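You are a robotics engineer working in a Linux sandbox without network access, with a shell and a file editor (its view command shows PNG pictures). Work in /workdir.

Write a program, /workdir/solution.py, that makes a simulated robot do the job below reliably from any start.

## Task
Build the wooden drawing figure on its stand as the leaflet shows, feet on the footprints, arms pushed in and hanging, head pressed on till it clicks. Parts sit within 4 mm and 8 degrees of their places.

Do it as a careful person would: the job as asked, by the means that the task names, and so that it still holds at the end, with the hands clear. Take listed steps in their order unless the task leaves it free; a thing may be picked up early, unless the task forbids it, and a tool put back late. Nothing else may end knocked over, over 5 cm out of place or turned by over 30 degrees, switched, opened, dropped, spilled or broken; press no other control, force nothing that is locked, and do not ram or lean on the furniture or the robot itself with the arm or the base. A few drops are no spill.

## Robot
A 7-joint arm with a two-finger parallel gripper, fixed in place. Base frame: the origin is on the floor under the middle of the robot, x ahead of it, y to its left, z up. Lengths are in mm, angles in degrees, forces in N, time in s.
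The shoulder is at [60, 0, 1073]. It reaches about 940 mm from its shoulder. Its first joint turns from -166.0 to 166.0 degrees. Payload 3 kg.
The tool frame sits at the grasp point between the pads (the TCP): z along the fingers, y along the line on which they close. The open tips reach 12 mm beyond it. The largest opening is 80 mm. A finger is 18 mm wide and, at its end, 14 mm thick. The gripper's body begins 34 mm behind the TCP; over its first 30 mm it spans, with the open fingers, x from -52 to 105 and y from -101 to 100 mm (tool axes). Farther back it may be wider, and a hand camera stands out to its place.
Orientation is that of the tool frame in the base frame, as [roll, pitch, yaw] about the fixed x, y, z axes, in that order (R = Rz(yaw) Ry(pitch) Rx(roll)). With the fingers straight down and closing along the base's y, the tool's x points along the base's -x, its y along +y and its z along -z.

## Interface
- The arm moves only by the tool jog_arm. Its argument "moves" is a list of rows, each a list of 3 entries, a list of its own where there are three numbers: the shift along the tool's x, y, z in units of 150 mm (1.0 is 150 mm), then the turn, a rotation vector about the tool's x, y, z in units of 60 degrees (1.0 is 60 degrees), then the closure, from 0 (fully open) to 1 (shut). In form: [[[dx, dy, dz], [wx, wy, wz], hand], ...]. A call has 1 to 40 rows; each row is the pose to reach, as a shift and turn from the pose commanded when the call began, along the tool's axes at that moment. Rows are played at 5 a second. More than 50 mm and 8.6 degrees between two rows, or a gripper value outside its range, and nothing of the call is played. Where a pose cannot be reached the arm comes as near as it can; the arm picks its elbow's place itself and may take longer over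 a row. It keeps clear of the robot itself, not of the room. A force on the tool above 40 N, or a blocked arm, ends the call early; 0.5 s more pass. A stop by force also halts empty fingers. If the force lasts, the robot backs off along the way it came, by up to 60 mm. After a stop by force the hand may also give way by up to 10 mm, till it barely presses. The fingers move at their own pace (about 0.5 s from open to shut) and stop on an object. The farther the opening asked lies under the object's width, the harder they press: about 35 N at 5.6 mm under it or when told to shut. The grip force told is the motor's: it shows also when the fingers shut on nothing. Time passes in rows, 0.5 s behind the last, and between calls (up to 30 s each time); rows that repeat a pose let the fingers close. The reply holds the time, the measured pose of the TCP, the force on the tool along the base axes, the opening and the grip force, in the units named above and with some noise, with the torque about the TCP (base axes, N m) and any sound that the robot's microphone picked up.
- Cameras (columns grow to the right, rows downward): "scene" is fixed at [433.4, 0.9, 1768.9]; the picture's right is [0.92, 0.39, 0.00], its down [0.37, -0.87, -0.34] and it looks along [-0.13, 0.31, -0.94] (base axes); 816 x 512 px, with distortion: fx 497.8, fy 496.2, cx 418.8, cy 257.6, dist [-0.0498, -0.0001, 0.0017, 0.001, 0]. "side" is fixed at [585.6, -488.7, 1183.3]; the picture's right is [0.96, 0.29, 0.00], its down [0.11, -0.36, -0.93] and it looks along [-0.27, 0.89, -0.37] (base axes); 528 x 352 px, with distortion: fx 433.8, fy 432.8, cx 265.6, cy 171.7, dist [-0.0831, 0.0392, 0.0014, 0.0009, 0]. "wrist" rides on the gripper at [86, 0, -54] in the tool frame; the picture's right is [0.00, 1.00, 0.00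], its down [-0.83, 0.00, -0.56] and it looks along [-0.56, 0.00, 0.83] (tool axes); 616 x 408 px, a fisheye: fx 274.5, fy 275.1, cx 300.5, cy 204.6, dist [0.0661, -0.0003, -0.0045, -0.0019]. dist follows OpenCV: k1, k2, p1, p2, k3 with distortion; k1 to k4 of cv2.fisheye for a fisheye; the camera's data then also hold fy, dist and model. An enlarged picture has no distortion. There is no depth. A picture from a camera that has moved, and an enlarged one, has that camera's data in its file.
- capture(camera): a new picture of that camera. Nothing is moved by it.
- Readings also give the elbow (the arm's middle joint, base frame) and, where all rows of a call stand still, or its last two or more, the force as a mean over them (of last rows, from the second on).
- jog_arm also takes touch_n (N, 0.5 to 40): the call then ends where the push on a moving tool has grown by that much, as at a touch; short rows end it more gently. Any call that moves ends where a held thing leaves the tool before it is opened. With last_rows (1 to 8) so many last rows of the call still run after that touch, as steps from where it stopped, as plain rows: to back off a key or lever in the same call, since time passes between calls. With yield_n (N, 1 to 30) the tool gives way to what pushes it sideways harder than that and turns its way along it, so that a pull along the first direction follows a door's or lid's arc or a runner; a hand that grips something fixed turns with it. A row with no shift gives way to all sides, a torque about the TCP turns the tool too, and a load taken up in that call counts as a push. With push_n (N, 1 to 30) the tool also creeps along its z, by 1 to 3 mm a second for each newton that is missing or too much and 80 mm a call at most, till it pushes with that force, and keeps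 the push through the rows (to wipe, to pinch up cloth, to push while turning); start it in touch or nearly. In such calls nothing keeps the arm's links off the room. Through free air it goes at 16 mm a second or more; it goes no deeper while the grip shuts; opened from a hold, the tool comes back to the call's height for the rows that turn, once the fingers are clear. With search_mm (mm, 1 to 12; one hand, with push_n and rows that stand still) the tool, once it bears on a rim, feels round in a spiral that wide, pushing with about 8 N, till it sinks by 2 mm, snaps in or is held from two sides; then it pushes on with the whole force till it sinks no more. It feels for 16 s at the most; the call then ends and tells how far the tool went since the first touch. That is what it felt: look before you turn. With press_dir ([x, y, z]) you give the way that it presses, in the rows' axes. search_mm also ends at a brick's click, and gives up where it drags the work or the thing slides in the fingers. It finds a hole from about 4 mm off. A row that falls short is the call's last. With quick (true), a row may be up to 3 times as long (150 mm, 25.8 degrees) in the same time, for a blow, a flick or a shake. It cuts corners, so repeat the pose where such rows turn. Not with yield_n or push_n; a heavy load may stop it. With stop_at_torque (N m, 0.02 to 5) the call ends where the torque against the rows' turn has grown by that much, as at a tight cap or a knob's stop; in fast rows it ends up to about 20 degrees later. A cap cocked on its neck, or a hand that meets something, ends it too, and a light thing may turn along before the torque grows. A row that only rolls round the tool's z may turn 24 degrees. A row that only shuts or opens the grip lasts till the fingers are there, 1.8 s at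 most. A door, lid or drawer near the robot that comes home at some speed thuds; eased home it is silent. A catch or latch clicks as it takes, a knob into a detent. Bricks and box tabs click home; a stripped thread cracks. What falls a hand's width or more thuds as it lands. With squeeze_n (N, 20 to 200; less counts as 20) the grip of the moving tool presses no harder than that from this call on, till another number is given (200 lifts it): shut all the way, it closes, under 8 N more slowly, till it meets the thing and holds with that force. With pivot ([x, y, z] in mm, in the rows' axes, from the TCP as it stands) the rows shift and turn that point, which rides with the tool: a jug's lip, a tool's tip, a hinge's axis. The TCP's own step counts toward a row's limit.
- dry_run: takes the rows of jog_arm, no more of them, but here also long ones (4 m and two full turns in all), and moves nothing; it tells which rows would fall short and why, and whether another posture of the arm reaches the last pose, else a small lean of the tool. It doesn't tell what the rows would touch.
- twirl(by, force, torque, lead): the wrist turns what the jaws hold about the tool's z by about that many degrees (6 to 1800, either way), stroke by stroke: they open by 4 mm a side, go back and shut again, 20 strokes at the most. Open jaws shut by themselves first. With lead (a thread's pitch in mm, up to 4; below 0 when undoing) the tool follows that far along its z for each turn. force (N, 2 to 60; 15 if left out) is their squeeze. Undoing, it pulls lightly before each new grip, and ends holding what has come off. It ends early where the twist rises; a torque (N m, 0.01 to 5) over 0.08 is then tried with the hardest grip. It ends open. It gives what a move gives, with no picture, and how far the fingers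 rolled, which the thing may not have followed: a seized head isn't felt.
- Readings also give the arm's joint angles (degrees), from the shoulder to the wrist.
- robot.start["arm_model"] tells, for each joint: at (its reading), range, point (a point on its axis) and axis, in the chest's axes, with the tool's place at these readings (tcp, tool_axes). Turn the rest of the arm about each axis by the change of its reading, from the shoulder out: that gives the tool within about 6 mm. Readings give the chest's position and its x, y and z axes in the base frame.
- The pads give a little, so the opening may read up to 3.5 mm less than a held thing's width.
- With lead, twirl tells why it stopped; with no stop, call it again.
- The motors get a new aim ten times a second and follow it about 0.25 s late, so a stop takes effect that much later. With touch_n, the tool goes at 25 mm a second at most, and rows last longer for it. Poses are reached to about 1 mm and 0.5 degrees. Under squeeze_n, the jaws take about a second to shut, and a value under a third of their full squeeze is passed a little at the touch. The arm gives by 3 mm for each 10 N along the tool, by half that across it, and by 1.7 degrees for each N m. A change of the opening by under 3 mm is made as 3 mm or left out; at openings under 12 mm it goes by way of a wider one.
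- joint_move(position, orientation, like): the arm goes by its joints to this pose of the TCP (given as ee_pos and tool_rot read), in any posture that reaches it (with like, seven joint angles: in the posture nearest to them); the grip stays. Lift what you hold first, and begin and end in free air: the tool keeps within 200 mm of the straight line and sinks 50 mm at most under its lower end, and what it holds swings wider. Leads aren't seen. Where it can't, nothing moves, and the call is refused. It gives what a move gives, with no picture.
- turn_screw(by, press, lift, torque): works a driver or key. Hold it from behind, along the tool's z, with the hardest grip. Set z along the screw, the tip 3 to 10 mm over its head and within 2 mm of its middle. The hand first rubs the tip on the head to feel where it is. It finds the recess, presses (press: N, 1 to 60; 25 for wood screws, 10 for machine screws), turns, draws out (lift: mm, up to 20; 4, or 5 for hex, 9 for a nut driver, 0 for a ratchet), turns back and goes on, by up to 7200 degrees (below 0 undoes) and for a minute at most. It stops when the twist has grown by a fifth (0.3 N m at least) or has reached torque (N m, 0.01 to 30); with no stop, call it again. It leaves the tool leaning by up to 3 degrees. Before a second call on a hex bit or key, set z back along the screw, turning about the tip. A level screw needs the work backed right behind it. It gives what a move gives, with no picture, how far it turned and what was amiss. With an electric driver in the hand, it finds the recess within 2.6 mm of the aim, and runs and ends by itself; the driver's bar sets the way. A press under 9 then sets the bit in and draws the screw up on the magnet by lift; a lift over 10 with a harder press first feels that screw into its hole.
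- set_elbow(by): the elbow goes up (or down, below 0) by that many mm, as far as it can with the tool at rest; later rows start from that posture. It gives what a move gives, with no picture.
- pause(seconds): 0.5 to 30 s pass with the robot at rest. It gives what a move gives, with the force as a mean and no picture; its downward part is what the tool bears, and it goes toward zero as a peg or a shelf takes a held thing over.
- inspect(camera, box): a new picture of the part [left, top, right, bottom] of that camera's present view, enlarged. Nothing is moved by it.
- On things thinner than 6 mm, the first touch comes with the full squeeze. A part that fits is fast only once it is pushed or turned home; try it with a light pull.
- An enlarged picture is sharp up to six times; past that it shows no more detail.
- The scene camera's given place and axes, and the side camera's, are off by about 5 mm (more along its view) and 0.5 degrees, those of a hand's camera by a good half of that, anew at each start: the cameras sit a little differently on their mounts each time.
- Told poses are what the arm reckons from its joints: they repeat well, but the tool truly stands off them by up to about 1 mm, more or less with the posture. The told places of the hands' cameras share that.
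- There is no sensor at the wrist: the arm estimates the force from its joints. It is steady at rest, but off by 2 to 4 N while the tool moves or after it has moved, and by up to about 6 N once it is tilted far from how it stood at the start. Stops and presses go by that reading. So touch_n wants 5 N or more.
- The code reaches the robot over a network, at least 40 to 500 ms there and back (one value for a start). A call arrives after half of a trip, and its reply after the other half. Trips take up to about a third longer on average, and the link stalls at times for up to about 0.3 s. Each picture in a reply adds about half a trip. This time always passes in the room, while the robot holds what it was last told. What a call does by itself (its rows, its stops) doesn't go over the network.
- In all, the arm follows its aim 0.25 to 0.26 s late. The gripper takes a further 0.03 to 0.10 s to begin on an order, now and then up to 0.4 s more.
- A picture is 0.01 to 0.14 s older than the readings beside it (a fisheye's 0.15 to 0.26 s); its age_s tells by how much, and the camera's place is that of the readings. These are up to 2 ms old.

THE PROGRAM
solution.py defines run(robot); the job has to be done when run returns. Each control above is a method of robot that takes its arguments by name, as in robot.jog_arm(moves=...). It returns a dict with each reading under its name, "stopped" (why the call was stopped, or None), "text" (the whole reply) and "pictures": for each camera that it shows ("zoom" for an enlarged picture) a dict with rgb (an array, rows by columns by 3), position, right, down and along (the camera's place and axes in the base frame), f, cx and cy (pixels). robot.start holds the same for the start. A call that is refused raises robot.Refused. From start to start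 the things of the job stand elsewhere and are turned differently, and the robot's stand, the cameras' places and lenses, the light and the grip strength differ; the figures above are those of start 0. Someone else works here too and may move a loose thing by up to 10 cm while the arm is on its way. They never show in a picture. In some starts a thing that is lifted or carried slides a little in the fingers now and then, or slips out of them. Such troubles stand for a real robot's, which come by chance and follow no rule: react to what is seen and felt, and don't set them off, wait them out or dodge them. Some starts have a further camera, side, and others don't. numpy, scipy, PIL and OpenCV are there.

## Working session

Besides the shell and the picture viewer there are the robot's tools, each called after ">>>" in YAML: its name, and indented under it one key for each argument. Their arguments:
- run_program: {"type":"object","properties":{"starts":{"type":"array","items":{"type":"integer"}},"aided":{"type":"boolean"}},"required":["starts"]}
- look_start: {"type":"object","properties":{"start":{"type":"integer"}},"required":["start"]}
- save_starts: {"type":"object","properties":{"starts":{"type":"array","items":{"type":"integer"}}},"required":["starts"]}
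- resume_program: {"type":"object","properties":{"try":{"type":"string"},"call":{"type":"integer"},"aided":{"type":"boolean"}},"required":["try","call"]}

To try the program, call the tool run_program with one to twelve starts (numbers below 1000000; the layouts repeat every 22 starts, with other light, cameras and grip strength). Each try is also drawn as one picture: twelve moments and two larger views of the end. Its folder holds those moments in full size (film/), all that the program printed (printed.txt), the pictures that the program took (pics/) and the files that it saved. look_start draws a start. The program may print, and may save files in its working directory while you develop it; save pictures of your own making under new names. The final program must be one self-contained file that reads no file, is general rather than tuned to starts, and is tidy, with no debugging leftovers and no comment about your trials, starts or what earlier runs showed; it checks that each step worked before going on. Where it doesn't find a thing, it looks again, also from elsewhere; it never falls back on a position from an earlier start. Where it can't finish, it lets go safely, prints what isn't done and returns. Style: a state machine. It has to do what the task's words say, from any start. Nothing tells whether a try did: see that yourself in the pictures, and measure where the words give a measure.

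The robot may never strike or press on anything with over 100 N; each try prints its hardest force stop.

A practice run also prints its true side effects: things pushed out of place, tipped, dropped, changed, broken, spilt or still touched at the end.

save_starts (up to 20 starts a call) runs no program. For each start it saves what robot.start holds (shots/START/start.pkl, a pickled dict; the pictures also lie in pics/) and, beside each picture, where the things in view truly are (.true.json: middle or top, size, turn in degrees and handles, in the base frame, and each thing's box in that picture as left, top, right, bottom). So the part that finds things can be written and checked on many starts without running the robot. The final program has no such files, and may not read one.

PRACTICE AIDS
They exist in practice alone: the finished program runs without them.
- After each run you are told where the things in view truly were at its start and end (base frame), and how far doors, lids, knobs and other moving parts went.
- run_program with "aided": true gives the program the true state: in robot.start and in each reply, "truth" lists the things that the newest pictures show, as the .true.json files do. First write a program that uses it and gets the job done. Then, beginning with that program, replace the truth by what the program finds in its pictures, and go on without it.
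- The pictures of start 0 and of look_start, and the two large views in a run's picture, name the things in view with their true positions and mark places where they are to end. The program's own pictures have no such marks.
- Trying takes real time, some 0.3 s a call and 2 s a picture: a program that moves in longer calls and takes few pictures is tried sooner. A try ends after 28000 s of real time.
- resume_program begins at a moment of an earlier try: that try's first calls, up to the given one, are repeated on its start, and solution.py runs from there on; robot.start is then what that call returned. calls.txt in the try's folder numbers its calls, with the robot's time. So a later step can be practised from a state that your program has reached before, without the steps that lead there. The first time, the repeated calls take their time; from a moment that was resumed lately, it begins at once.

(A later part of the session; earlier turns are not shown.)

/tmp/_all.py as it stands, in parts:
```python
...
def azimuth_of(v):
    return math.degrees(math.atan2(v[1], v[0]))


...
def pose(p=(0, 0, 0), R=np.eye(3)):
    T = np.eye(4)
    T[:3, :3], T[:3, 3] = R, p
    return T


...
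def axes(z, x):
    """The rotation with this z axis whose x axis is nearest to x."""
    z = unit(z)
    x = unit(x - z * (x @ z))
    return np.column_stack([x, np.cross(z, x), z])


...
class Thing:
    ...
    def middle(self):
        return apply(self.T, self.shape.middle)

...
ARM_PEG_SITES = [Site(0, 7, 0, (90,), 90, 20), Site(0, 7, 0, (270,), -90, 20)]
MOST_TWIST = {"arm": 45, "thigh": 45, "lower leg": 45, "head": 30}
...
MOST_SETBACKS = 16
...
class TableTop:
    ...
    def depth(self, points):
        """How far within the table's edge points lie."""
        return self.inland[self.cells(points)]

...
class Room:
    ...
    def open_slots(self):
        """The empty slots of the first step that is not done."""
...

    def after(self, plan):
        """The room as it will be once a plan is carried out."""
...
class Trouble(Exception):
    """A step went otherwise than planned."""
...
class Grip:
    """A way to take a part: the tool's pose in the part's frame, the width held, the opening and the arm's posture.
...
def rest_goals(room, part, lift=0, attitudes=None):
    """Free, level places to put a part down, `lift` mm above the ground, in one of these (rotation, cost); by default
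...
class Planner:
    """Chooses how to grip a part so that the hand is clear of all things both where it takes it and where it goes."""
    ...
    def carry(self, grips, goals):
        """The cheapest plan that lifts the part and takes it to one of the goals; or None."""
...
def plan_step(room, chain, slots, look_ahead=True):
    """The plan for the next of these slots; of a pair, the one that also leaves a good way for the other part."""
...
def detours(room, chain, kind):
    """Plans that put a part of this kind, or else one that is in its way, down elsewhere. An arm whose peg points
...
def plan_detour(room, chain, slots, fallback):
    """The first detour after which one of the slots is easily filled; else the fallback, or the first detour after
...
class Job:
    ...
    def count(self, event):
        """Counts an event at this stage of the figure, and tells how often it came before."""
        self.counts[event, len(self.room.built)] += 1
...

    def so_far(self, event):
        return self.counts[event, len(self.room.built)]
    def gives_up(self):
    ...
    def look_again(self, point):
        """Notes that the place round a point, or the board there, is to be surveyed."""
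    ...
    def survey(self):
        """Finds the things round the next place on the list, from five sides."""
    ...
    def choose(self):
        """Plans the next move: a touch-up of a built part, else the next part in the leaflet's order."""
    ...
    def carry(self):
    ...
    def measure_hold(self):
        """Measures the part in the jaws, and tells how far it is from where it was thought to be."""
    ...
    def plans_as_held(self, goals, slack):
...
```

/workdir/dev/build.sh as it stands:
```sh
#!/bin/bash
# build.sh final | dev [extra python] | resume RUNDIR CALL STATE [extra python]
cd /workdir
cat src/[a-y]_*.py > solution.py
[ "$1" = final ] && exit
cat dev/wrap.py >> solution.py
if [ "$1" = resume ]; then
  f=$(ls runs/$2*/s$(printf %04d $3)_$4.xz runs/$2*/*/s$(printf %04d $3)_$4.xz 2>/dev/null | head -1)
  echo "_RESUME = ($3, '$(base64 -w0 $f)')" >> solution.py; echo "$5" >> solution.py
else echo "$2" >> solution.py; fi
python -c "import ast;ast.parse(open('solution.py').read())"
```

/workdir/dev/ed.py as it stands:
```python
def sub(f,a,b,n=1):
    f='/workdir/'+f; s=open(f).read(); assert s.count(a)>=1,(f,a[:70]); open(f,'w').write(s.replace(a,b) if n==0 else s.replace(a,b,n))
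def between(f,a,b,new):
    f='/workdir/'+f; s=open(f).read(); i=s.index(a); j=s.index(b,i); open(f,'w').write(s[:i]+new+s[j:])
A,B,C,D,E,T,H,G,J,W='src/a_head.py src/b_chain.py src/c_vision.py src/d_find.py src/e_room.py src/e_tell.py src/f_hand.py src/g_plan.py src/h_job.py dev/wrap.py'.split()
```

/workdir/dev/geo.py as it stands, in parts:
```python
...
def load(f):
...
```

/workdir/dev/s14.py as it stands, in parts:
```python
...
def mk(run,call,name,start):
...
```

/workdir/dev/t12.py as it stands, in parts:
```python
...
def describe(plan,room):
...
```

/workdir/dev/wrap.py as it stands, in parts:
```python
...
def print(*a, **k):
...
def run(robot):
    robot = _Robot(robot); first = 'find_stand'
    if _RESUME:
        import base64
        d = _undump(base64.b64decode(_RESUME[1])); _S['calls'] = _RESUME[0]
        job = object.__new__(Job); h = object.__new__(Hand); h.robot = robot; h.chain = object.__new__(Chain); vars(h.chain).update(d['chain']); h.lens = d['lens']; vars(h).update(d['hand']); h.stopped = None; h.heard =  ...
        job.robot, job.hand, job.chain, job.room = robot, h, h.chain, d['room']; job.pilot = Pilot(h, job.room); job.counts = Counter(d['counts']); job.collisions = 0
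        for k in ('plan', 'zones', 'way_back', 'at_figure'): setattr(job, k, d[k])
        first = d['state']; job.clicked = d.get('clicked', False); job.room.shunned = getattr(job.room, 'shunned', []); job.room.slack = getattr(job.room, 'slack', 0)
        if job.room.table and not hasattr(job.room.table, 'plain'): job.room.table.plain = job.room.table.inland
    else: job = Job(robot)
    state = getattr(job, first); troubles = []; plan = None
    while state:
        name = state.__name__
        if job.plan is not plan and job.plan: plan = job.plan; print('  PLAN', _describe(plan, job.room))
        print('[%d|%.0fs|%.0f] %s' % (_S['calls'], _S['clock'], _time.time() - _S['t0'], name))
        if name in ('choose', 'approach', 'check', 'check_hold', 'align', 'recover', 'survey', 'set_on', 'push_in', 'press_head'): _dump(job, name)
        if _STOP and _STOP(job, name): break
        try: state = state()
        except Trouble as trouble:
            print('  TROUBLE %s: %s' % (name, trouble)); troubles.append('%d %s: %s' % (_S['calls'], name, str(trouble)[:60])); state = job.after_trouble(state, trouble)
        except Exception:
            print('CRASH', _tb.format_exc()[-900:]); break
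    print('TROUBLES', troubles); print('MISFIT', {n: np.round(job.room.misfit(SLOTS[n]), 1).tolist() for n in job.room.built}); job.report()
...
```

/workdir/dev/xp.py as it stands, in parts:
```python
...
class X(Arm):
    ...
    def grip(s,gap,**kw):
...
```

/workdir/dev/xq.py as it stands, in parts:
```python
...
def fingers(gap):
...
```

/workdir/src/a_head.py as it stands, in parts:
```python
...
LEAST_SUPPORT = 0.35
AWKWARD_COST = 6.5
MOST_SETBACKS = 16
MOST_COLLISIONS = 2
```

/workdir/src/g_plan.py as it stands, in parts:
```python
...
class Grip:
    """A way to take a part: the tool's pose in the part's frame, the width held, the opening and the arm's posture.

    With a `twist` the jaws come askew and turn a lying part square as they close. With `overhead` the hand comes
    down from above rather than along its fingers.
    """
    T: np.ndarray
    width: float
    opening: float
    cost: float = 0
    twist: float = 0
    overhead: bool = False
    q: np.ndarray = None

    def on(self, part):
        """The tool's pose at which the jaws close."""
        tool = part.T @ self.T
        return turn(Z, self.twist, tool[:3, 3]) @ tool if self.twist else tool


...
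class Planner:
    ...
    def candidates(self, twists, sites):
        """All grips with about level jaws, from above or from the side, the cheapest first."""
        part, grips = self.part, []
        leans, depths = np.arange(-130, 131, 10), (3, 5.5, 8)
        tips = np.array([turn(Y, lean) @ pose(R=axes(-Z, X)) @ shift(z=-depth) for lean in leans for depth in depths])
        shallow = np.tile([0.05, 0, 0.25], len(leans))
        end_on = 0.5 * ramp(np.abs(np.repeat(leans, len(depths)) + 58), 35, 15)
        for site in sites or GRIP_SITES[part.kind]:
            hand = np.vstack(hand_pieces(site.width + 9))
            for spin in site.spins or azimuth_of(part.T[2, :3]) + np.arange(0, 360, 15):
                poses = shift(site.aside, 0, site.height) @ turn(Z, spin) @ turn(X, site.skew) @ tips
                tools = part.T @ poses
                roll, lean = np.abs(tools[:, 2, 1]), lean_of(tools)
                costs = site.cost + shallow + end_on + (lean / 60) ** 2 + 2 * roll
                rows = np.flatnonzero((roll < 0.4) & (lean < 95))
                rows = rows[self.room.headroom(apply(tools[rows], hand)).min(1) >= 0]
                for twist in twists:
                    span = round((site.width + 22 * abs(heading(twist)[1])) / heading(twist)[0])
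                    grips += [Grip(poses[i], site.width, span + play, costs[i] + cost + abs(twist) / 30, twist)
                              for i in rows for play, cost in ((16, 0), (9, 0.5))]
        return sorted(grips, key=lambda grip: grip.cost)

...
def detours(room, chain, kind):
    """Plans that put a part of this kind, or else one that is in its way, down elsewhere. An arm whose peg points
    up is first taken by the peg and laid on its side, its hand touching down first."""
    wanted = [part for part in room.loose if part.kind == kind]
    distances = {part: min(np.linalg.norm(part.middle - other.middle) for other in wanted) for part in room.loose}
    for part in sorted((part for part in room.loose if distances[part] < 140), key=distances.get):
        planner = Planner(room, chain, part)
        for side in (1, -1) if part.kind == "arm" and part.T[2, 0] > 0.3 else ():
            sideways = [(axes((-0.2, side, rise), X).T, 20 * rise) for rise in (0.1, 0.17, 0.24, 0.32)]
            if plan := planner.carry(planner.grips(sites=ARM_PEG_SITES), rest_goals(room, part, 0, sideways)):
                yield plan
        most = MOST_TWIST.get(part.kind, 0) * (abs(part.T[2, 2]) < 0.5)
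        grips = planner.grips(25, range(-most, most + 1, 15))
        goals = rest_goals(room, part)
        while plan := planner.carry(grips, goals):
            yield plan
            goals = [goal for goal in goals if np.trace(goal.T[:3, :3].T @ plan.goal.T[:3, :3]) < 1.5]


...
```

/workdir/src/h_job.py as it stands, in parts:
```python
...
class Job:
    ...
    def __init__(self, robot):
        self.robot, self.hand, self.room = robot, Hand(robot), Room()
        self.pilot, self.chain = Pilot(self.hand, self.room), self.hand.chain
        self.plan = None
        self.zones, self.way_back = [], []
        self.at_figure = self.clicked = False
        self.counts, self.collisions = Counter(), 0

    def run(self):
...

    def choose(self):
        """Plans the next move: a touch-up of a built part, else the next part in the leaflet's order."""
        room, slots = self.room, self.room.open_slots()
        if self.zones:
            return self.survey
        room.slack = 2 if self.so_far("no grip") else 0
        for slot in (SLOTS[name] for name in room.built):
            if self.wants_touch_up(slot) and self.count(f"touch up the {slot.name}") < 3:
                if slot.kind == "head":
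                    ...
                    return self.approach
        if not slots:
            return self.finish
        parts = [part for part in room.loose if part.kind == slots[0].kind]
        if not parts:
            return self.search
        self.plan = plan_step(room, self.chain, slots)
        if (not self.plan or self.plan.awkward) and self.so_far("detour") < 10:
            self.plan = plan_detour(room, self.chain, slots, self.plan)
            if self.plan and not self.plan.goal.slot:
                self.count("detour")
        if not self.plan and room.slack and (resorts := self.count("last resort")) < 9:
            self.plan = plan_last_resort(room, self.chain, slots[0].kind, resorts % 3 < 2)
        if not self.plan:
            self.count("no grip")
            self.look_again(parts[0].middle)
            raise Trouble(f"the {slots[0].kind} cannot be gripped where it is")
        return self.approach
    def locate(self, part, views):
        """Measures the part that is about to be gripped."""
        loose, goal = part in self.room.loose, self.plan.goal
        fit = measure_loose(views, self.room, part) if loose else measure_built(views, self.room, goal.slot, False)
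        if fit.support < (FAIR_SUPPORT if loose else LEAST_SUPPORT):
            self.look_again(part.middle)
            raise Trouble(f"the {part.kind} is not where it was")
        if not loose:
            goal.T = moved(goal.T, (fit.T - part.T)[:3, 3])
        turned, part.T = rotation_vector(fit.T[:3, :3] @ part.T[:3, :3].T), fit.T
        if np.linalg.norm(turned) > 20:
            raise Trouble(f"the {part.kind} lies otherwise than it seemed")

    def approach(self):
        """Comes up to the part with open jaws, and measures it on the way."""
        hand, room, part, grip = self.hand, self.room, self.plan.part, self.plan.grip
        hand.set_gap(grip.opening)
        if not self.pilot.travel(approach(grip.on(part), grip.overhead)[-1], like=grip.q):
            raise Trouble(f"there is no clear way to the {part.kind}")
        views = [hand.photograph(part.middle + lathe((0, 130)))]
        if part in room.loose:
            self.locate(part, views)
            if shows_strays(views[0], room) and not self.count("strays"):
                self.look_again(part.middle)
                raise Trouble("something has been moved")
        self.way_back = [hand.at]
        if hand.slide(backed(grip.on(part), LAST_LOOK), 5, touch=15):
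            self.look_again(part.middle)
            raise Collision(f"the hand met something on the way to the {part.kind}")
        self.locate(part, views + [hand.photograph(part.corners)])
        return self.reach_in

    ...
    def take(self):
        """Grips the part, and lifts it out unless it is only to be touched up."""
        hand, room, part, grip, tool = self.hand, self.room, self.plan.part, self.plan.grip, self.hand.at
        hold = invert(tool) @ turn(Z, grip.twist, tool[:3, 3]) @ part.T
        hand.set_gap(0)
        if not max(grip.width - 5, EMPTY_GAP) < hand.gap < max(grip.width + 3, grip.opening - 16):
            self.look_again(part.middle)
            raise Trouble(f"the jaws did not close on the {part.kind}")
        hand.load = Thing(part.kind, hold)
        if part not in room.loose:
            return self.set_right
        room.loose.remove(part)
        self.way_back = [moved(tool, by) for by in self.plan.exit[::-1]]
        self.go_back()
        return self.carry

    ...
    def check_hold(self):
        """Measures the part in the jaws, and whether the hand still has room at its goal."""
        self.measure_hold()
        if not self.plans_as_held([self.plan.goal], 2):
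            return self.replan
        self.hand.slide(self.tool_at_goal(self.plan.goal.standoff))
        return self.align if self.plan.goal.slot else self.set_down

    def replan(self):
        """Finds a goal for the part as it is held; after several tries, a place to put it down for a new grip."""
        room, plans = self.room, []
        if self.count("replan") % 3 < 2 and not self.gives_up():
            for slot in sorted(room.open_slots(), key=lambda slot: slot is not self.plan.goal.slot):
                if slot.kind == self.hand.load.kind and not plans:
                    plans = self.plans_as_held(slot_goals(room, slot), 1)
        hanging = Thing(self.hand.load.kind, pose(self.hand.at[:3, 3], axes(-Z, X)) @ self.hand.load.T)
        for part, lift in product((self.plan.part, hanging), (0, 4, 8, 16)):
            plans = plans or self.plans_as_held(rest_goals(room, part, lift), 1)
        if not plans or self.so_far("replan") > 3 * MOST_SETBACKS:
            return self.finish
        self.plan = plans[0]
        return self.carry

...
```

```bash
cd /workdir; awk '/^\[9[0-9][0-9]\|/{f=1} f' runs/050_start49/log.txt | grep -E "TROUBLE|PLAN|heard|parts|held|sights" | cut -c1-175 | head -70
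```

```text
  PLAN left arm tilt 4 cost 1.71 | z -40.5 open 16/32 tw 0 | pick lean 53 | place lean 50 from 3 cam down spin 0 | exit 
  PLAN right arm tilt 87 cost 3.37 | z -70.0 open 14/30 tw 0 | pick lean 33 | place lean 47 from 107 cam up spin -75 | exit [ 28. -28. 120.]
      stopped stopped in row 6: the held thing left the tool; the commanded pose is now the measured one [0.7, -1.0, -0.7]
  TROUBLE take: the part slipped out of the fingers
    parts [('arm', [683, -356, 756], 87)] strays 0
  PLAN right arm tilt 87 cost 12.65 | z -100.0 open 11/27 tw 0 | pick lean 3 | place lean 76 from -4 cam down spin 75 | exit [ 0.  0. 50.]
    held  arm         sup 0.95/99 d [ 1.5 -1.3  0. ] [-2.6 -1.9 -0.1] gap 9.3
    sights h 70 []
    sights h 28 []
  TROUBLE align: the part's seat cannot be seen
  PLAN right arm tilt 87 cost 13.26 | z -98.8 open 11/27 tw 0 | pick lean 1 | place lean 72 from 2 cam - spin 90 | exit 
    held  arm         sup 0.95/97 d [ 0.3 -0.4 -0.4] [-0.6  0.7  0.2] gap 9.3
    sights h 70 []
    sights h 28 []
  TROUBLE align: the part's seat cannot be seen
  PLAN right arm tilt 87 cost 13.45 | z -98.5 open 11/27 tw 0 | pick lean 2 | place lean 74 from -8 cam down spin 60 | exit 
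    held  arm         sup 0.93/95 d [ 0.2  0.3 -0.3] [1.2 0.4 0.3] gap 9.3
    sights h 70 []
    sights h 28 []
  TROUBLE align: the part's seat cannot be seen
  PLAN REST arm tilt 87 cost 5.08 | z -98.3 open 11/27 tw 0 | pick lean 2 | place lean 2 from 33 cam - spin 0 | exit 
    held  arm         sup 0.97/93 d [ 0. -0. -1.] [-2.2  0.4 -0.2] gap 9.0
    parts [('arm', [433, -538, 756], 88)] strays 2
  PLAN REST arm tilt 88 cost 3.49 | z 0.0 open 7/23 tw 0 | pick lean 57 | place lean 22 from 21 cam down spin 0 | exit [ 0.  0. 50.]
    held  arm         sup 0.41/284 d [ 2.3 16.8 12.2] [ -2.2 -50.    1.7] gap 5.8
    parts [('arm', [437, -515, 757], 88)] strays 0
  PLAN right arm tilt 88 cost 11.66 | z -77.4 open 14/30 tw 0 | pick lean 12 | place lean 89 from -9 cam - spin 90 | exit [ 0.  0. 50.]
  TROUBLE approach: something has been moved
    parts [('arm', [437, -515, 757], 88)] strays 3
  PLAN right arm tilt 88 cost 12.65 | z -77.4 open 14/30 tw 0 | pick lean 12 | place lean 90 from -9 cam - spin 90 | exit [ 0.  0. 50.]
    held  arm         sup 0.74/207 d [-0.1 -0.5 -0. ] [-2.  -0.1  1.4] gap 12.5
  TROUBLE check_hold: the arm cannot be made out in the jaws
  PLAN right arm tilt 88 cost 13.87 | z -77.4 open 14/30 tw 0 | pick lean 12 | place lean 88 from -9 cam - spin 90 | exit 
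    held  arm         sup 0.74/204 d [-0.2  0.4  0.1] [0.2 0.1 0. ] gap 12.5
  TROUBLE check_hold: the arm cannot be made out in the jaws
  PLAN right arm tilt 88 cost 14.37 | z -77.6 open 14/30 tw 0 | pick lean 12 | place lean 91 from -9 cam down spin 75 | exit 
    held  arm         sup 0.75/210 d [ 0.2 -0.1  0.1] [ 0.3 -0.1 -0. ] gap 12.5
  TROUBLE check_hold: the arm cannot be made out in the jaws
  PLAN REST arm tilt 88 cost 4.54 | z -77.5 open 14/30 tw 0 | pick lean 12 | place lean 12 from 18 cam down spin 0 | exit 
    held  arm         sup 0.78/204 d [-0.2 -0.  -0.2] [-1.3  0.   0.1] gap 12.5
    parts [('arm', [428, -542, 756], 86)] strays 0
  PLAN REST arm tilt 86 cost 7.73 | z 0.0 open 7/23 tw 0 | pick lean 25 | place lean 63 from -41 cam up spin 0 | exit [ 0.  0. 50.]
    held  arm         sup 0.96/207 d [-0.9  0.4  0.4] [-0.   1.8 -0.9] gap 5.5
    parts [('arm', [426, -547, 749], 88)] strays 0
  PLAN right arm tilt 88 cost 1.59 | z -55.0 open 14/30 tw 0 | pick lean 2 | place lean 56 from 104 cam up spin -35 | exit [ 0.  0. 50.]
    held  arm         sup 0.95/324 d [-0.  -0.2 -0.3] [ 2.1 -1.2  0.4] gap 12.8
    sights h 70 [([21, -2, 21], 0.96)]
    sights h 28 [([0, 0, 0], 0.9), ([-12, 1, 43], 1.0)]
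    held  arm         sup 0.96/320 d [-0.1  0.   0.5] [ 0.   0.3 -0.1] gap 12.8
  PLAN right arm tilt 4 cost 2.67 | z -52.2 open 14/30 tw 0 | pick lean 62 | place lean 60 from 179 cam up spin 0 | exit 
TROUBLES ['95 approach: something has been moved', '164 set_on: the right lower leg has slid in the jaws', '342 approach: something has been moved', '553 approach: something h
```

```bash
cd /workdir/dev; ls ../runs/050_start49/s1[0-4]*choose.xz | xargs -n1 basename | tr '\n' ' '; cat > s40.py <<'EOF'
from s14 import *
run='050_start49'
for call in map(int,sys.argv[1:]):
    d,h,P=mk(run,call,'choose',5); room=d['room']; slots=room.open_slots(); t=time.time(); p=room.loose[0]
    F=pose(room.stand.T[:3,3]-22*Z,room.leaflet.T[:3,:3])
    print(call,[(p.middle.round().tolist(),p.T[2,:3].round(2).tolist(),round(azimuth_of(p.T[:3,2]))) for p in room.loose],room.hanger.T[:3,3].round(),room.table.depth(p.middle[None]),room.slack,len(room.clutter))
    for q in detours(room,h.chain,'arm'):
        s=plan_step(room.after(q),h.chain,slots,False); print('  detour',describe(q,room)[:100],q.goal.T[:3,3].round(),'then',s and round(s.cost,1))
EOF
python s40.py $(ls ../runs/050_start49/s1[0-3]*choose.xz | xargs -n1 basename | cut -c2-5 | tr '\n' ' ') 2>&1 | cut -c1-170 | head -60
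```

```text
s1001_choose.xz s1027_choose.xz s1159_choose.xz s1186_choose.xz s1241_choose.xz s1269_choose.xz s1274_choose.xz s1300_choose.xz s1374_choose.xz s1402_choose.xz s1455_choose.xz s1483_choose.xz Traceback (most recent call last):
  File "/workdir/dev/s40.py", line 4, in <module>
    d,h,P=mk(run,call,'choose',5); room=d['room']; slots=room.open_slots(); t=time.time(); p=room.loose[0]
                                                                                             ~~~~~~~~~~^^^
IndexError: list index out of range
```

```bash
cd /workdir/dev; python s40.py 1027 1186 1269 2>&1 | cut -c1-170 | head -60
```

```text
1027 [([683.0, -356.0, 756.0], [0.96, -0.26, 0.05], 96)] [ 577. -265.  749.] [180.5] 0 0
  detour REST arm        tilt  87 cost  3.89 | tcp z -66.0 lean  90 open 14/30 | pick lean  3 | place lean  3 [ 394. -491.  751.] then 12.6
  detour REST arm        tilt  87 cost  3.89 | tcp z -66.0 lean  90 open 14/30 | pick lean  3 | place lean  3 [ 488. -561.  751.] then 12.6
  detour REST arm        tilt  87 cost  3.89 | tcp z -66.0 lean  90 open 14/30 | pick lean  3 | place lean  3 [ 408. -595.  751.] then 12.6
1186 [([433.0, -538.0, 756.0], [0.92, -0.39, 0.04], 125)] [ 577. -265.  749.] [153.88] 0 2
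  detour REST arm        tilt  88 cost  3.49 | tcp z   0.0 lean  90 open 7/23 | pick lean 57 | place lean 22  [ 480. -503.  760.] then 2.1
  detour REST arm        tilt  88 cost  3.03 | tcp z -55.0 lean  90 open 14/30 | pick lean  2 | place lean  2 [ 394. -491.  751.] then 10.8
  detour REST arm        tilt  88 cost  3.03 | tcp z -44.0 lean  90 open 16/32 | pick lean  2 | place lean  2 [ 488. -561.  751.] then 10.8
  detour REST arm        tilt  88 cost  3.03 | tcp z -44.0 lean  90 open 16/32 | pick lean  2 | place lean  2 [ 409. -595.  751.] then 10.8
1269 [([437.0, -515.0, 757.0], [1.0, -0.02, 0.04], 25)] [ 577. -265.  749.] [144.25] 0 0
  detour REST arm        tilt  88 cost  3.06 | tcp z -44.0 lean  90 open 16/32 | pick lean  2 | place lean  2 [ 406. -483.  751.] then 11.7
  detour REST arm        tilt  88 cost  3.06 | tcp z -44.0 lean  90 open 16/32 | pick lean  2 | place lean  2 [ 481. -574.  751.] then 11.7
  detour REST arm        tilt  88 cost  3.06 | tcp z -44.0 lean  90 open 16/32 | pick lean  2 | place lean  2 [ 396. -588.  751.] then 11.7
```

```bash
cd /workdir; cat > /tmp/e8.py <<'EOF'
exec(open('/workdir/dev/ed.py').read())
sub(G,'''            sideways = [(axes((-0.2, side, rise), X).T, 20 * rise) for rise in (0.1, 0.17, 0.24, 0.32)]
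''','''            sideways = [(axes((peg_rise, side, rise), X).T, 20 * rise + 8 * (peg_rise + 0.2))
                        for peg_rise in (-0.2, 0.05, 0.35) for rise in (0.1, 0.17, 0.24, 0.32)]
''')
sub(J,'''            self.plan = plan_detour(room, self.chain, slots, self.plan)
''','''            bearable = self.plan if self.plan and self.plan.cost < HOPELESS_COST else None
            self.plan = plan_detour(room, self.chain, slots, bearable) or self.plan
''')
sub(A,'AWKWARD_COST = 6.5\n','AWKWARD_COST = 6.5\nHOPELESS_COST = 10\n')
EOF
python /tmp/e8.py; cd dev; time python s40.py 1027 1186 1269 2>&1 | cut -c1-170 | head -60
```

```text
1027 [([683.0, -356.0, 756.0], [0.96, -0.26, 0.05], 96)] [ 577. -265.  749.] [180.5] 0 0
  detour REST arm        tilt  87 cost 12.94 | tcp z   0.0 lean  90 open 7/23 | pick lean 15 | place lean 72  [ 374. -300.  791.] then 2.7
  detour REST arm        tilt  87 cost  3.89 | tcp z -66.0 lean  90 open 14/30 | pick lean  3 | place lean  3 [ 394. -491.  751.] then 12.6
  detour REST arm        tilt  87 cost  3.89 | tcp z -66.0 lean  90 open 14/30 | pick lean  3 | place lean  3 [ 488. -561.  751.] then 12.6
  detour REST arm        tilt  87 cost  3.89 | tcp z -66.0 lean  90 open 14/30 | pick lean  3 | place lean  3 [ 408. -595.  751.] then 12.6
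1186 [([433.0, -538.0, 756.0], [0.92, -0.39, 0.04], 125)] [ 577. -265.  749.] [153.88] 0 2
  detour REST arm        tilt  88 cost 12.12 | tcp z   0.0 lean  90 open 7/23 | pick lean 53 | place lean 42  [ 374. -332.  782.] then 3.0
  detour REST arm        tilt  88 cost  3.49 | tcp z   0.0 lean  90 open 7/23 | pick lean 57 | place lean 22  [ 480. -503.  760.] then 2.1
  detour REST arm        tilt  88 cost  3.03 | tcp z -55.0 lean  90 open 14/30 | pick lean  2 | place lean  2 [ 394. -491.  751.] then 10.8
  detour REST arm        tilt  88 cost  3.03 | tcp z -44.0 lean  90 open 16/32 | pick lean  2 | place lean  2 [ 488. -561.  751.] then 10.8
  detour REST arm        tilt  88 cost  3.03 | tcp z -44.0 lean  90 open 16/32 | pick lean  2 | place lean  2 [ 409. -595.  751.] then 10.8
1269 [([437.0, -515.0, 757.0], [1.0, -0.02, 0.04], 25)] [ 577. -265.  749.] [144.25] 0 0
  detour REST arm        tilt  88 cost  7.17 | tcp z   0.0 lean  90 open 7/23 | pick lean 31 | place lean 41  [ 384. -500.  759.] then 2.0
  detour REST arm        tilt  88 cost  6.68 | tcp z   0.0 lean  90 open 7/23 | pick lean 59 | place lean 28  [ 491. -530.  760.] then 2.4
  detour REST arm        tilt  88 cost  3.06 | tcp z -44.0 lean  90 open 16/32 | pick lean  2 | place lean  2 [ 406. -483.  751.] then 11.7
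  detour REST arm        tilt  88 cost  3.06 | tcp z -44.0 lean  90 open 16/32 | pick lean  2 | place lean  2 [ 481. -574.  751.] then 11.7
  detour REST arm        tilt  88 cost  3.06 | tcp z -44.0 lean  90 open 16/32 | pick lean  2 | place lean  2 [ 396. -588.  751.] then 11.7
real	0m36.445s
user	0m36.214s
sys	0m0.435s
```

```bash
cd /workdir; cat > /tmp/e9.py <<'EOF'
exec(open('/workdir/dev/ed.py').read())
between(G,'def detours(room','        most = MOST_TWIST','''def turn_overs(room, planner):
    """Plans that take an arm by its raised peg and lay it on either side, its hand touching down first."""
    grips, plans = planner.grips(sites=ARM_PEG_SITES), []
    for side in (1, -1):
        attitudes = [(axes((peg_rise, side, rise), X).T, 8 * (peg_rise + 0.2) + 20 * rise)
                     for peg_rise in (-0.2, 0.05, 0.35) for rise in (0.1, 0.17, 0.24, 0.32)]
        plans.append(planner.carry(grips, rest_goals(room, planner.part, 0, attitudes)))
    return sorted(filter(None, plans), key=lambda plan: plan.cost)


def detours(room, chain, kind):
    """Plans that put a part of this kind, or else one that is in its way, down elsewhere."""
    wanted = [part for part in room.loose if part.kind == kind]
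    distances = {part: min(np.linalg.norm(part.middle - other.middle) for other in wanted) for part in room.loose}
    for part in sorted((part for part in room.loose if distances[part] < 140), key=distances.get):
        planner = Planner(room, chain, part)
        if part.kind == kind == "arm" and part.T[2, 0] > 0.3:
            yield from turn_overs(room, planner)
''')
EOF
python /tmp/e9.py; awk 'length>120' src/*.py; dev/build.sh resume 050_start49 1027 choose
```

```text
(no output)
```

>>> resume_program:
  try: "050_start49"
  call: 1027

```text
start 49: the program ran to its end; ended at 2629 s after 736 calls; force stops 0; side effects: none; picture: runs/051_start49/film.png
truly, at the start (base frame, mm): figure stand middle [506.0, -13.0, 761.0], turned -96.0 degrees; wooden lower leg middle [598.0, 330.0, 799.0], turned 84.0 degrees; wooden thigh middle [465.0, 308.0, 791.0], turned 96.0 degrees; wooden arm middle [474.0, -335.0, 756.0], turned 2.0 degrees; wooden lower leg middle [448.0, 552.0, 750.0], turned -109.0 degrees; wooden thigh middle [364.0, 377.0, 791.0], turned 71.0 degrees; wooden arm middle [612.0, -287.0, 756.0], turned 169.0 degrees; wooden hip block middle [579.0, -198.0, 784.0], turned 175.0 degrees; wooden waist ball middle [404.0, 261.0, 758.0], turned -108.0 degrees; wooden chest block middle [581.0, -369.0, 786.0], turned 48.0 degrees; wooden head middle [417.0, -294.0, 762.0], turned -74.0 degrees; leg parts board middle [503.0, 355.0, 749.0], turned -90.0 degrees
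truly, at the end (base frame, mm): figure stand middle [506.0, -13.0, 761.0], turned -96.0 degrees; wooden lower leg middle [496.0, 5.0, 812.0], turned -96.0 degrees; wooden thigh middle [505.0, -30.0, 888.0], turned -176.0 degrees; wooden arm middle [503.0, -45.0, 954.0], turned 85.0 degrees; wooden lower leg middle [492.0, -29.0, 812.0], turned -95.0 degrees; wooden thigh middle [508.0, 4.0, 888.0], turned -175.0 degrees; wooden arm middle [509.0, 18.0, 954.0], turned -96.0 degrees; wooden hip block middle [507.0, -13.0, 952.0], turned -96.0 degrees; wooden waist ball middle [507.0, -13.0, 960.0], turned 115.0 degrees; wooden chest block middle [507.0, -13.0, 1006.0], turned 85.0 degrees; wooden head middle [507.0, -13.0, 1057.0], turned -42.0 degrees
TROUBLES ['1120 check: the right arm is not to be seen in its place', '1557 carry: the part slipped out of the fingers']
MISFIT {'right lower leg': [-0.4, 1.0], 'left lower leg': [-0.3, 0.5], 'left thigh': [0.5, 0.0], 'right thigh': [0.6, 0.0], 'hip block': [-0.9, 1.6], 'waist ball': [0.6, 0.0], 'chest block': [0.8, 0.6], 'head': [-0.5, 0.0], 'left arm': [-0.2, -0.3], 'right arm': [-0.8, 0.2]}
The figure is built.
```

```bash
cd /workdir; grep -E "TROUBLE|PLAN|heard|parts|held|sights|^\[.*(search|check)$" runs/051_start49/log.txt | cut -c1-165 | head -70
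```

```text
  PLAN right arm tilt 88 cost 3.37 | z -70.0 open 14/30 tw 0 | pick lean 32 | place lean 47 from 107 cam up spin -75 | exit [ 28. -28. 120.]
  PLAN REST arm tilt 87 cost 12.94 | z 0.0 open 7/23 tw 0 | pick lean 15 | place lean 72 from 6 cam up spin 0 | exit [ 0.  0. 50.]
    held  arm         sup 0.94/193 d [-16.6  -1.   45.7] [ -6.8 143.6  -1.4] gap 5.5
  PLAN right arm tilt 88 cost 3.93 | z -1.5 open 7/23 tw 0 | pick lean 159 | place lean 92 from 144 cam up spin 0 | exit 
    held  arm         sup 0.87/177 d [-3.7 -0.4 -0.3] [-1.4  6.1  0.5] gap 5.8
    sights h 70 [([8, -1, 29], 1.0)]
    sights h 28 [([21, -2, 21], 1.0), ([32, -3, -32], 1.0)]
    held  arm         sup 0.91/290 d [-0.8 -0.1 -0.1] [-0.1  1.6  0.2] gap 5.8
      heard thud call 1091
[1093|1577s|1191] check
  TROUBLE check: the right arm is not to be seen in its place
[1136|1642s|1244] check
    parts [('arm', [498, 99, 766], 77)] strays 0
  PLAN REST arm tilt 77 cost 6.84 | z 0.0 open 7/23 tw 0 over | pick lean 23 | place lean 47 from 121 cam up spin 0 | exit [-28.  28.  50.]
    held  arm         sup 0.96/198 d [-1.1 -0.5  1.8] [-0.7 -0.3 -1.8] gap 5.8
[1217|1772s|1349] check
    parts [('arm', [407, 136, 753], 90)] strays 0
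  PLAN REST arm tilt 90 cost 3.79 | z -67.0 open 14/30 tw 0 | pick lean 10 | place lean 10 from 124 cam up spin 0 | exit [ 0.  0. 50.]
    held  arm         sup 0.98/301 d [ 0.1 -0.3 -0.3] [2.  0.5 0.7] gap 12.8
[1303|1914s|1452] check
    parts [('arm', [406, 137, 752], 88)] strays 0
  PLAN right arm tilt 88 cost 3.68 | z -48.0 open 16/32 tw 0 | pick lean 32 | place lean 46 from -79 cam up spin 75 | exit [ 0.  0. 50.]
    held  arm         sup 1.00/228 d [ 0.  -0.5  2.3] [-3.6 -5.3 -2.1] gap 12.8
  PLAN REST arm tilt 90 cost 4.87 | z -49.3 open 16/32 tw 0 | pick lean 36 | place lean 36 from 129 cam up spin 0 | exit 
    held  arm         sup 0.99/234 d [ 0.8 -0.2 -0.1] [ 0.1 -0.7  0.1] gap 12.8
[1392|2076s|1582] check
    parts [('arm', [406, 136, 752], 87)] strays 0
  PLAN right arm tilt 87 cost 2.34 | z -55.0 open 14/30 tw 0 | pick lean 3 | place lean 45 from -87 cam up spin 45 | exit [ 0.  0. 50.]
    held  arm         sup 0.97/333 d [ 0.3 -1.1  1.6] [-10.5  -2.9  -0.7] gap 12.8
  PLAN REST arm tilt 88 cost 4.74 | z -55.0 open 14/30 tw 0 | pick lean 12 | place lean 12 from 126 cam up spin 0 | exit 
    held  arm         sup 0.97/321 d [ 0.3  0.1 -0.8] [-0.  -0.8 -0.1] gap 12.8
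[1482|2231s|1733] check
    parts [('arm', [410, 141, 749], 89)] strays 0
  PLAN right arm tilt 89 cost 2.23 | z -44.0 open 16/32 tw 0 | pick lean 1 | place lean 17 from -116 cam up spin 75 | exit [ 0.  0. 50.]
      heard thud call 1557
      stopped the held thing left the tool; the commanded pose is now the measured one [-2.1, -0.6, 0.8]
  TROUBLE carry: the part slipped out of the fingers
[1572|2372s|1834] check
    parts [('arm', [420, 143, 751], 91)] strays 0
  PLAN right arm tilt 91 cost 2.15 | z -44.0 open 16/32 tw 0 | pick lean 1 | place lean 17 from -119 cam up spin 75 | exit [  0.   0. 210.]
    held  arm         sup 0.95/314 d [-0.3  0.4 -0.3] [ 6.9  0.7 -0.8] gap 13.9
    sights h 70 [([8, -1, 29], 1.0)]
    sights h 28 [([0, 0, 0], 0.99), ([-12, 1, 43], 1.0)]
    held  arm         sup 0.97/328 d [ 0.1 -0.2  0.3] [-0.2  0.3  0.1] gap 13.9
[1677|2516s|1963] check
  PLAN right arm tilt 9 cost 2.74 | z -40.5 open 16/32 tw 0 | pick lean 53 | place lean 50 from -171 cam down spin 0 | exit 
[1724|2591s|2025] check
TROUBLES ['1120 check: the right arm is not to be seen in its place', '1557 carry: the part slipped out of the fingers']
```

```bash
cd /workdir/runs; python - <<'EOF'
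import cv2,glob,numpy as np
F=sorted(glob.glob('051_start49/f10*_held*'))[:2]+sorted(glob.glob('050_start49/f12*_held*'))[:1]
print(F)
cv2.imwrite('/tmp/m.png',np.hstack([cv2.imread(f)[:,-520:] for f in F]))
EOF
```

```text
['051_start49/f1050_held_arm.jpg', '051_start49/f1058_held_arm.jpg', '050_start49/f1210_held_arm.jpg']
```

View /tmp/m.png

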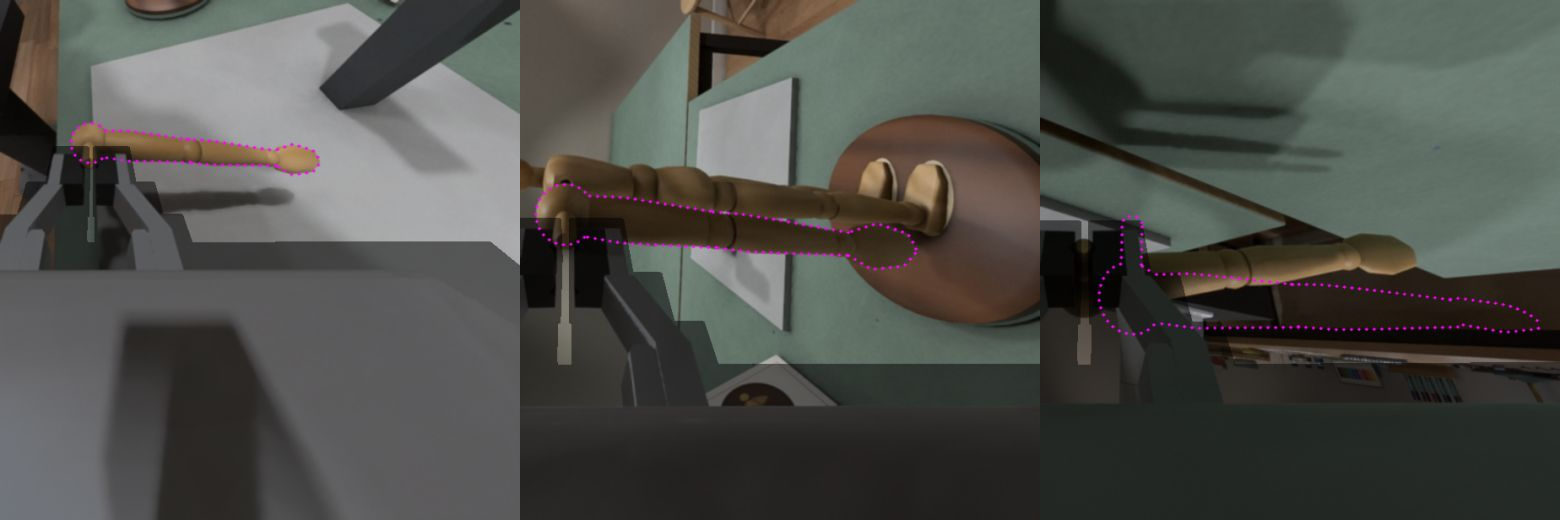

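```bash
cd /workdir; cat > /tmp/e10.py <<'EOF'
exec(open('/workdir/dev/ed.py').read())
sub(G,'''    down from above rather than along its fingers.
''','''    down from above rather than along its fingers. With `by_peg` the jaws hide what tells an arm's pose.
''')
sub(G,'''    twist: float = 0
    overhead''','''    twist: float = 0
    by_peg: bool = False
    overhead''')
sub(G,'''                    grips += [Grip(poses[i], site.width, span + play, costs[i] + cost + abs(twist) / 30, twist)
                              for i in rows for play, cost in ((16, 0), (9, 0.5))]
''','''                    grips += [Grip(poses[i], site.width, span + play, costs[i] + cost + abs(twist) / 30, twist,
                                   site.aside > 0) for i in rows for play, cost in ((16, 0), (9, 0.5))]
''')
sub(J,'''        self.measure_hold()
        if not self.plans_as_held([self.plan.goal], 2):''','''        if not self.plan.grip.by_peg:
            self.measure_hold()
        if not self.plans_as_held([self.plan.goal], 2):''')
sub(J,'''        if self.count("replan") % 3 < 2 and not self.gives_up():
''','''        self.replans += 1
        if self.plan.goal.slot and self.replans <= 2 and not self.gives_up():
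''')
sub(J,'''self.so_far("replan") > 3 * MOST_SETBACKS''','''self.replans > MOST_SETBACKS''')
sub(J,'''        hand.load = Thing(part.kind, hold)
''','''        hand.load, self.replans = Thing(part.kind, hold), 0
''')
sub(J,'''        self.counts, self.collisions = Counter(), 0
''','''        self.counts, self.collisions, self.replans = Counter(), 0, 0
''')
sub(W,'job.collisions = 0','job.collisions = 0; job.replans = 0')
sub(J,'''    def choose(self):''','''    def choose(self):''')
EOF
python /tmp/e10.py; grep -n '"replan"' src/*.py; awk 'length>120' src/*.py
```

```text
(no output)
```

```bash
cd /workdir; cat > /tmp/e11.py <<'EOF'
exec(open('/workdir/dev/ed.py').read())
sub(J,'''        if not self.plans_as_held([self.plan.goal], 2):
            return self.replan
''','''        if not self.plans_as_held([self.plan.goal], 2):
            raise Trouble(f"the {self.hand.load.kind} sits otherwise in the jaws than planned")
''')
EOF
python /tmp/e11.py; dev/build.sh resume 050_start49 1027 choose
```

```text
(no output)
```

>>> resume_program:
  try: "050_start49"
  call: 1027

```text
start 49: the program ran to its end; ended at 2135 s after 433 calls; force stops 0; side effects: none; picture: runs/052_start49/film.png
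truly, at the start (base frame, mm): figure stand middle [506.0, -13.0, 761.0], turned -96.0 degrees; wooden lower leg middle [598.0, 330.0, 799.0], turned 84.0 degrees; wooden thigh middle [465.0, 308.0, 791.0], turned 96.0 degrees; wooden arm middle [474.0, -335.0, 756.0], turned 2.0 degrees; wooden lower leg middle [448.0, 552.0, 750.0], turned -109.0 degrees; wooden thigh middle [364.0, 377.0, 791.0], turned 71.0 degrees; wooden arm middle [612.0, -287.0, 756.0], turned 169.0 degrees; wooden hip block middle [579.0, -198.0, 784.0], turned 175.0 degrees; wooden waist ball middle [404.0, 261.0, 758.0], turned -108.0 degrees; wooden chest block middle [581.0, -369.0, 786.0], turned 48.0 degrees; wooden head middle [417.0, -294.0, 762.0], turned -74.0 degrees; leg parts board middle [503.0, 355.0, 749.0], turned -90.0 degrees
truly, at the end (base frame, mm): figure stand middle [506.0, -13.0, 761.0], turned -96.0 degrees; wooden lower leg middle [496.0, 5.0, 812.0], turned -96.0 degrees; wooden thigh middle [505.0, -30.0, 888.0], turned -176.0 degrees; wooden arm middle [504.0, -45.0, 954.0], turned 85.0 degrees; wooden lower leg middle [492.0, -29.0, 812.0], turned -95.0 degrees; wooden thigh middle [508.0, 4.0, 888.0], turned -175.0 degrees; wooden arm middle [510.0, 18.0, 954.0], turned -95.0 degrees; wooden hip block middle [507.0, -13.0, 952.0], turned -95.0 degrees; wooden waist ball middle [507.0, -13.0, 960.0], turned 116.0 degrees; wooden chest block middle [507.0, -13.0, 1006.0], turned 85.0 degrees; wooden head middle [507.0, -13.0, 1057.0], turned -42.0 degrees; drawing figure leaflet middle [785.0, 36.0, 873.0], turned -89.0 degrees; body parts board middle [501.0, -280.0, 820.0], turned -93.0 degrees
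TROUBLES ['1267 approach: something has been moved']
MISFIT {'right lower leg': [-0.2, 0.5], 'left lower leg': [-0.2, 0.6], 'left thigh': [0.2, 0.0], 'right thigh': [0.2, 0.0], 'hip block': [-0.5, 0.6], 'waist ball': [0.6, 0.0], 'chest block': [0.7, 1.1], 'head': [-0.4, 0.0], 'left arm': [-0.1, 0.4], 'right arm': [-0.4, -0.4]}
The figure is built.
```

```bash
cd /workdir; grep -E "TROUBLE|PLAN|heard|parts|held" runs/052_start49/log.txt | cut -c1-165 | head -30; cat > /tmp/cat.py <<'EOF'
import glob,re,collections
C=collections.Counter()
for f in glob.glob('/workdir/runs/050*/log.txt')+glob.glob('/workdir/runs/047*/log.txt'):
    L=open(f).read().split('\n')
    for i,l in enumerate(L):
        if 'something has been moved' in l and 'TROUBLES' not in l:
            prev=[x for x in L[:i] if x.startswith('    parts')]; nxt=next((x for x in L[i:] if x.startswith('    parts')),'')
            C[f.split('/')[3]]+=1
print(C)
EOF
python /tmp/cat.py
```

```text
  PLAN right arm tilt 88 cost 3.37 | z -70.0 open 14/30 tw 0 | pick lean 32 | place lean 47 from 107 cam up spin -75 | exit [ 28. -28. 120.]
  PLAN REST arm tilt 87 cost 12.94 | z 0.0 open 7/23 tw 0 | pick lean 15 | place lean 72 from 6 cam up spin 0 | exit [ 0.  0. 50.]
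    parts [('arm', [434, -306, 764], 86)] strays 0
  PLAN REST arm tilt 86 cost 5.13 | z 0.0 open 7/23 tw 0 over | pick lean 26 | place lean 47 from 41 cam up spin 0 | exit [ 0.  0. 50.]
    parts [('arm', [420, -291, 764], 87)] strays 0
  PLAN REST arm tilt 87 cost 4.81 | z 0.0 open 7/23 tw 0 | pick lean 33 | place lean 52 from -3 cam up spin 0 | exit [ 0.  0. 50.]
    parts [('arm', [431, -316, 757], 90)] strays 0
  PLAN right arm tilt 90 cost 2.94 | z -75.0 open 14/30 tw 0 | pick lean 10 | place lean 26 from -135 cam up spin 60 | exit [ 0.  0. 90.]
  TROUBLE approach: something has been moved
    parts [('arm', [431, -316, 757], 90)] strays 2
  PLAN right arm tilt 90 cost 3.50 | z -48.0 open 16/32 tw 0 | pick lean 30 | place lean 35 from -121 cam up spin 90 | exit [ 0.  0. 50.]
    held  arm         sup 0.95/173 d [ 1.1  0.  -2.9] [ 2.3 -0.4  1.1] gap 14.2
    held  arm         sup 0.98/148 d [ 0.5 -0.4 -0.1] [-4.1 -0.3 -2.5] gap 14.2
  PLAN right arm tilt 3 cost 2.51 | z -52.2 open 14/30 tw 0 | pick lean 63 | place lean 60 from 178 cam up spin 0 | exit 
TROUBLES ['1267 approach: something has been moved']
Counter({'050_start49': 5, '050_start53': 4, '047_start35': 4, '050_start56': 2, '050_start55': 2, '047_start37': 2, '047_start47': 2, '050_start52': 1, '050_start51': 1, '050_start50': 1, '047_start46': 1, '047_start44': 1})
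```

```bash
cd /workdir; cat > /tmp/e12.py <<'EOF'
exec(open('/workdir/dev/ed.py').read())
sub(J,'''                self.look_again(part.middle)
                raise Trouble("something has been moved")
''','''                self.look_again(part.middle)
                return self.survey
''')
sub(J,'''"""Comes up to the part with open jaws, and measures it on the way."""''','''"""Comes up to the part with open jaws, and measures it on the way. Wood where none was calls for a survey."""''')
EOF
python /tmp/e12.py; awk 'length>120' src/*.py; cp -r src /tmp/src_053; dev/build.sh dev
```

```text
(no output)
```

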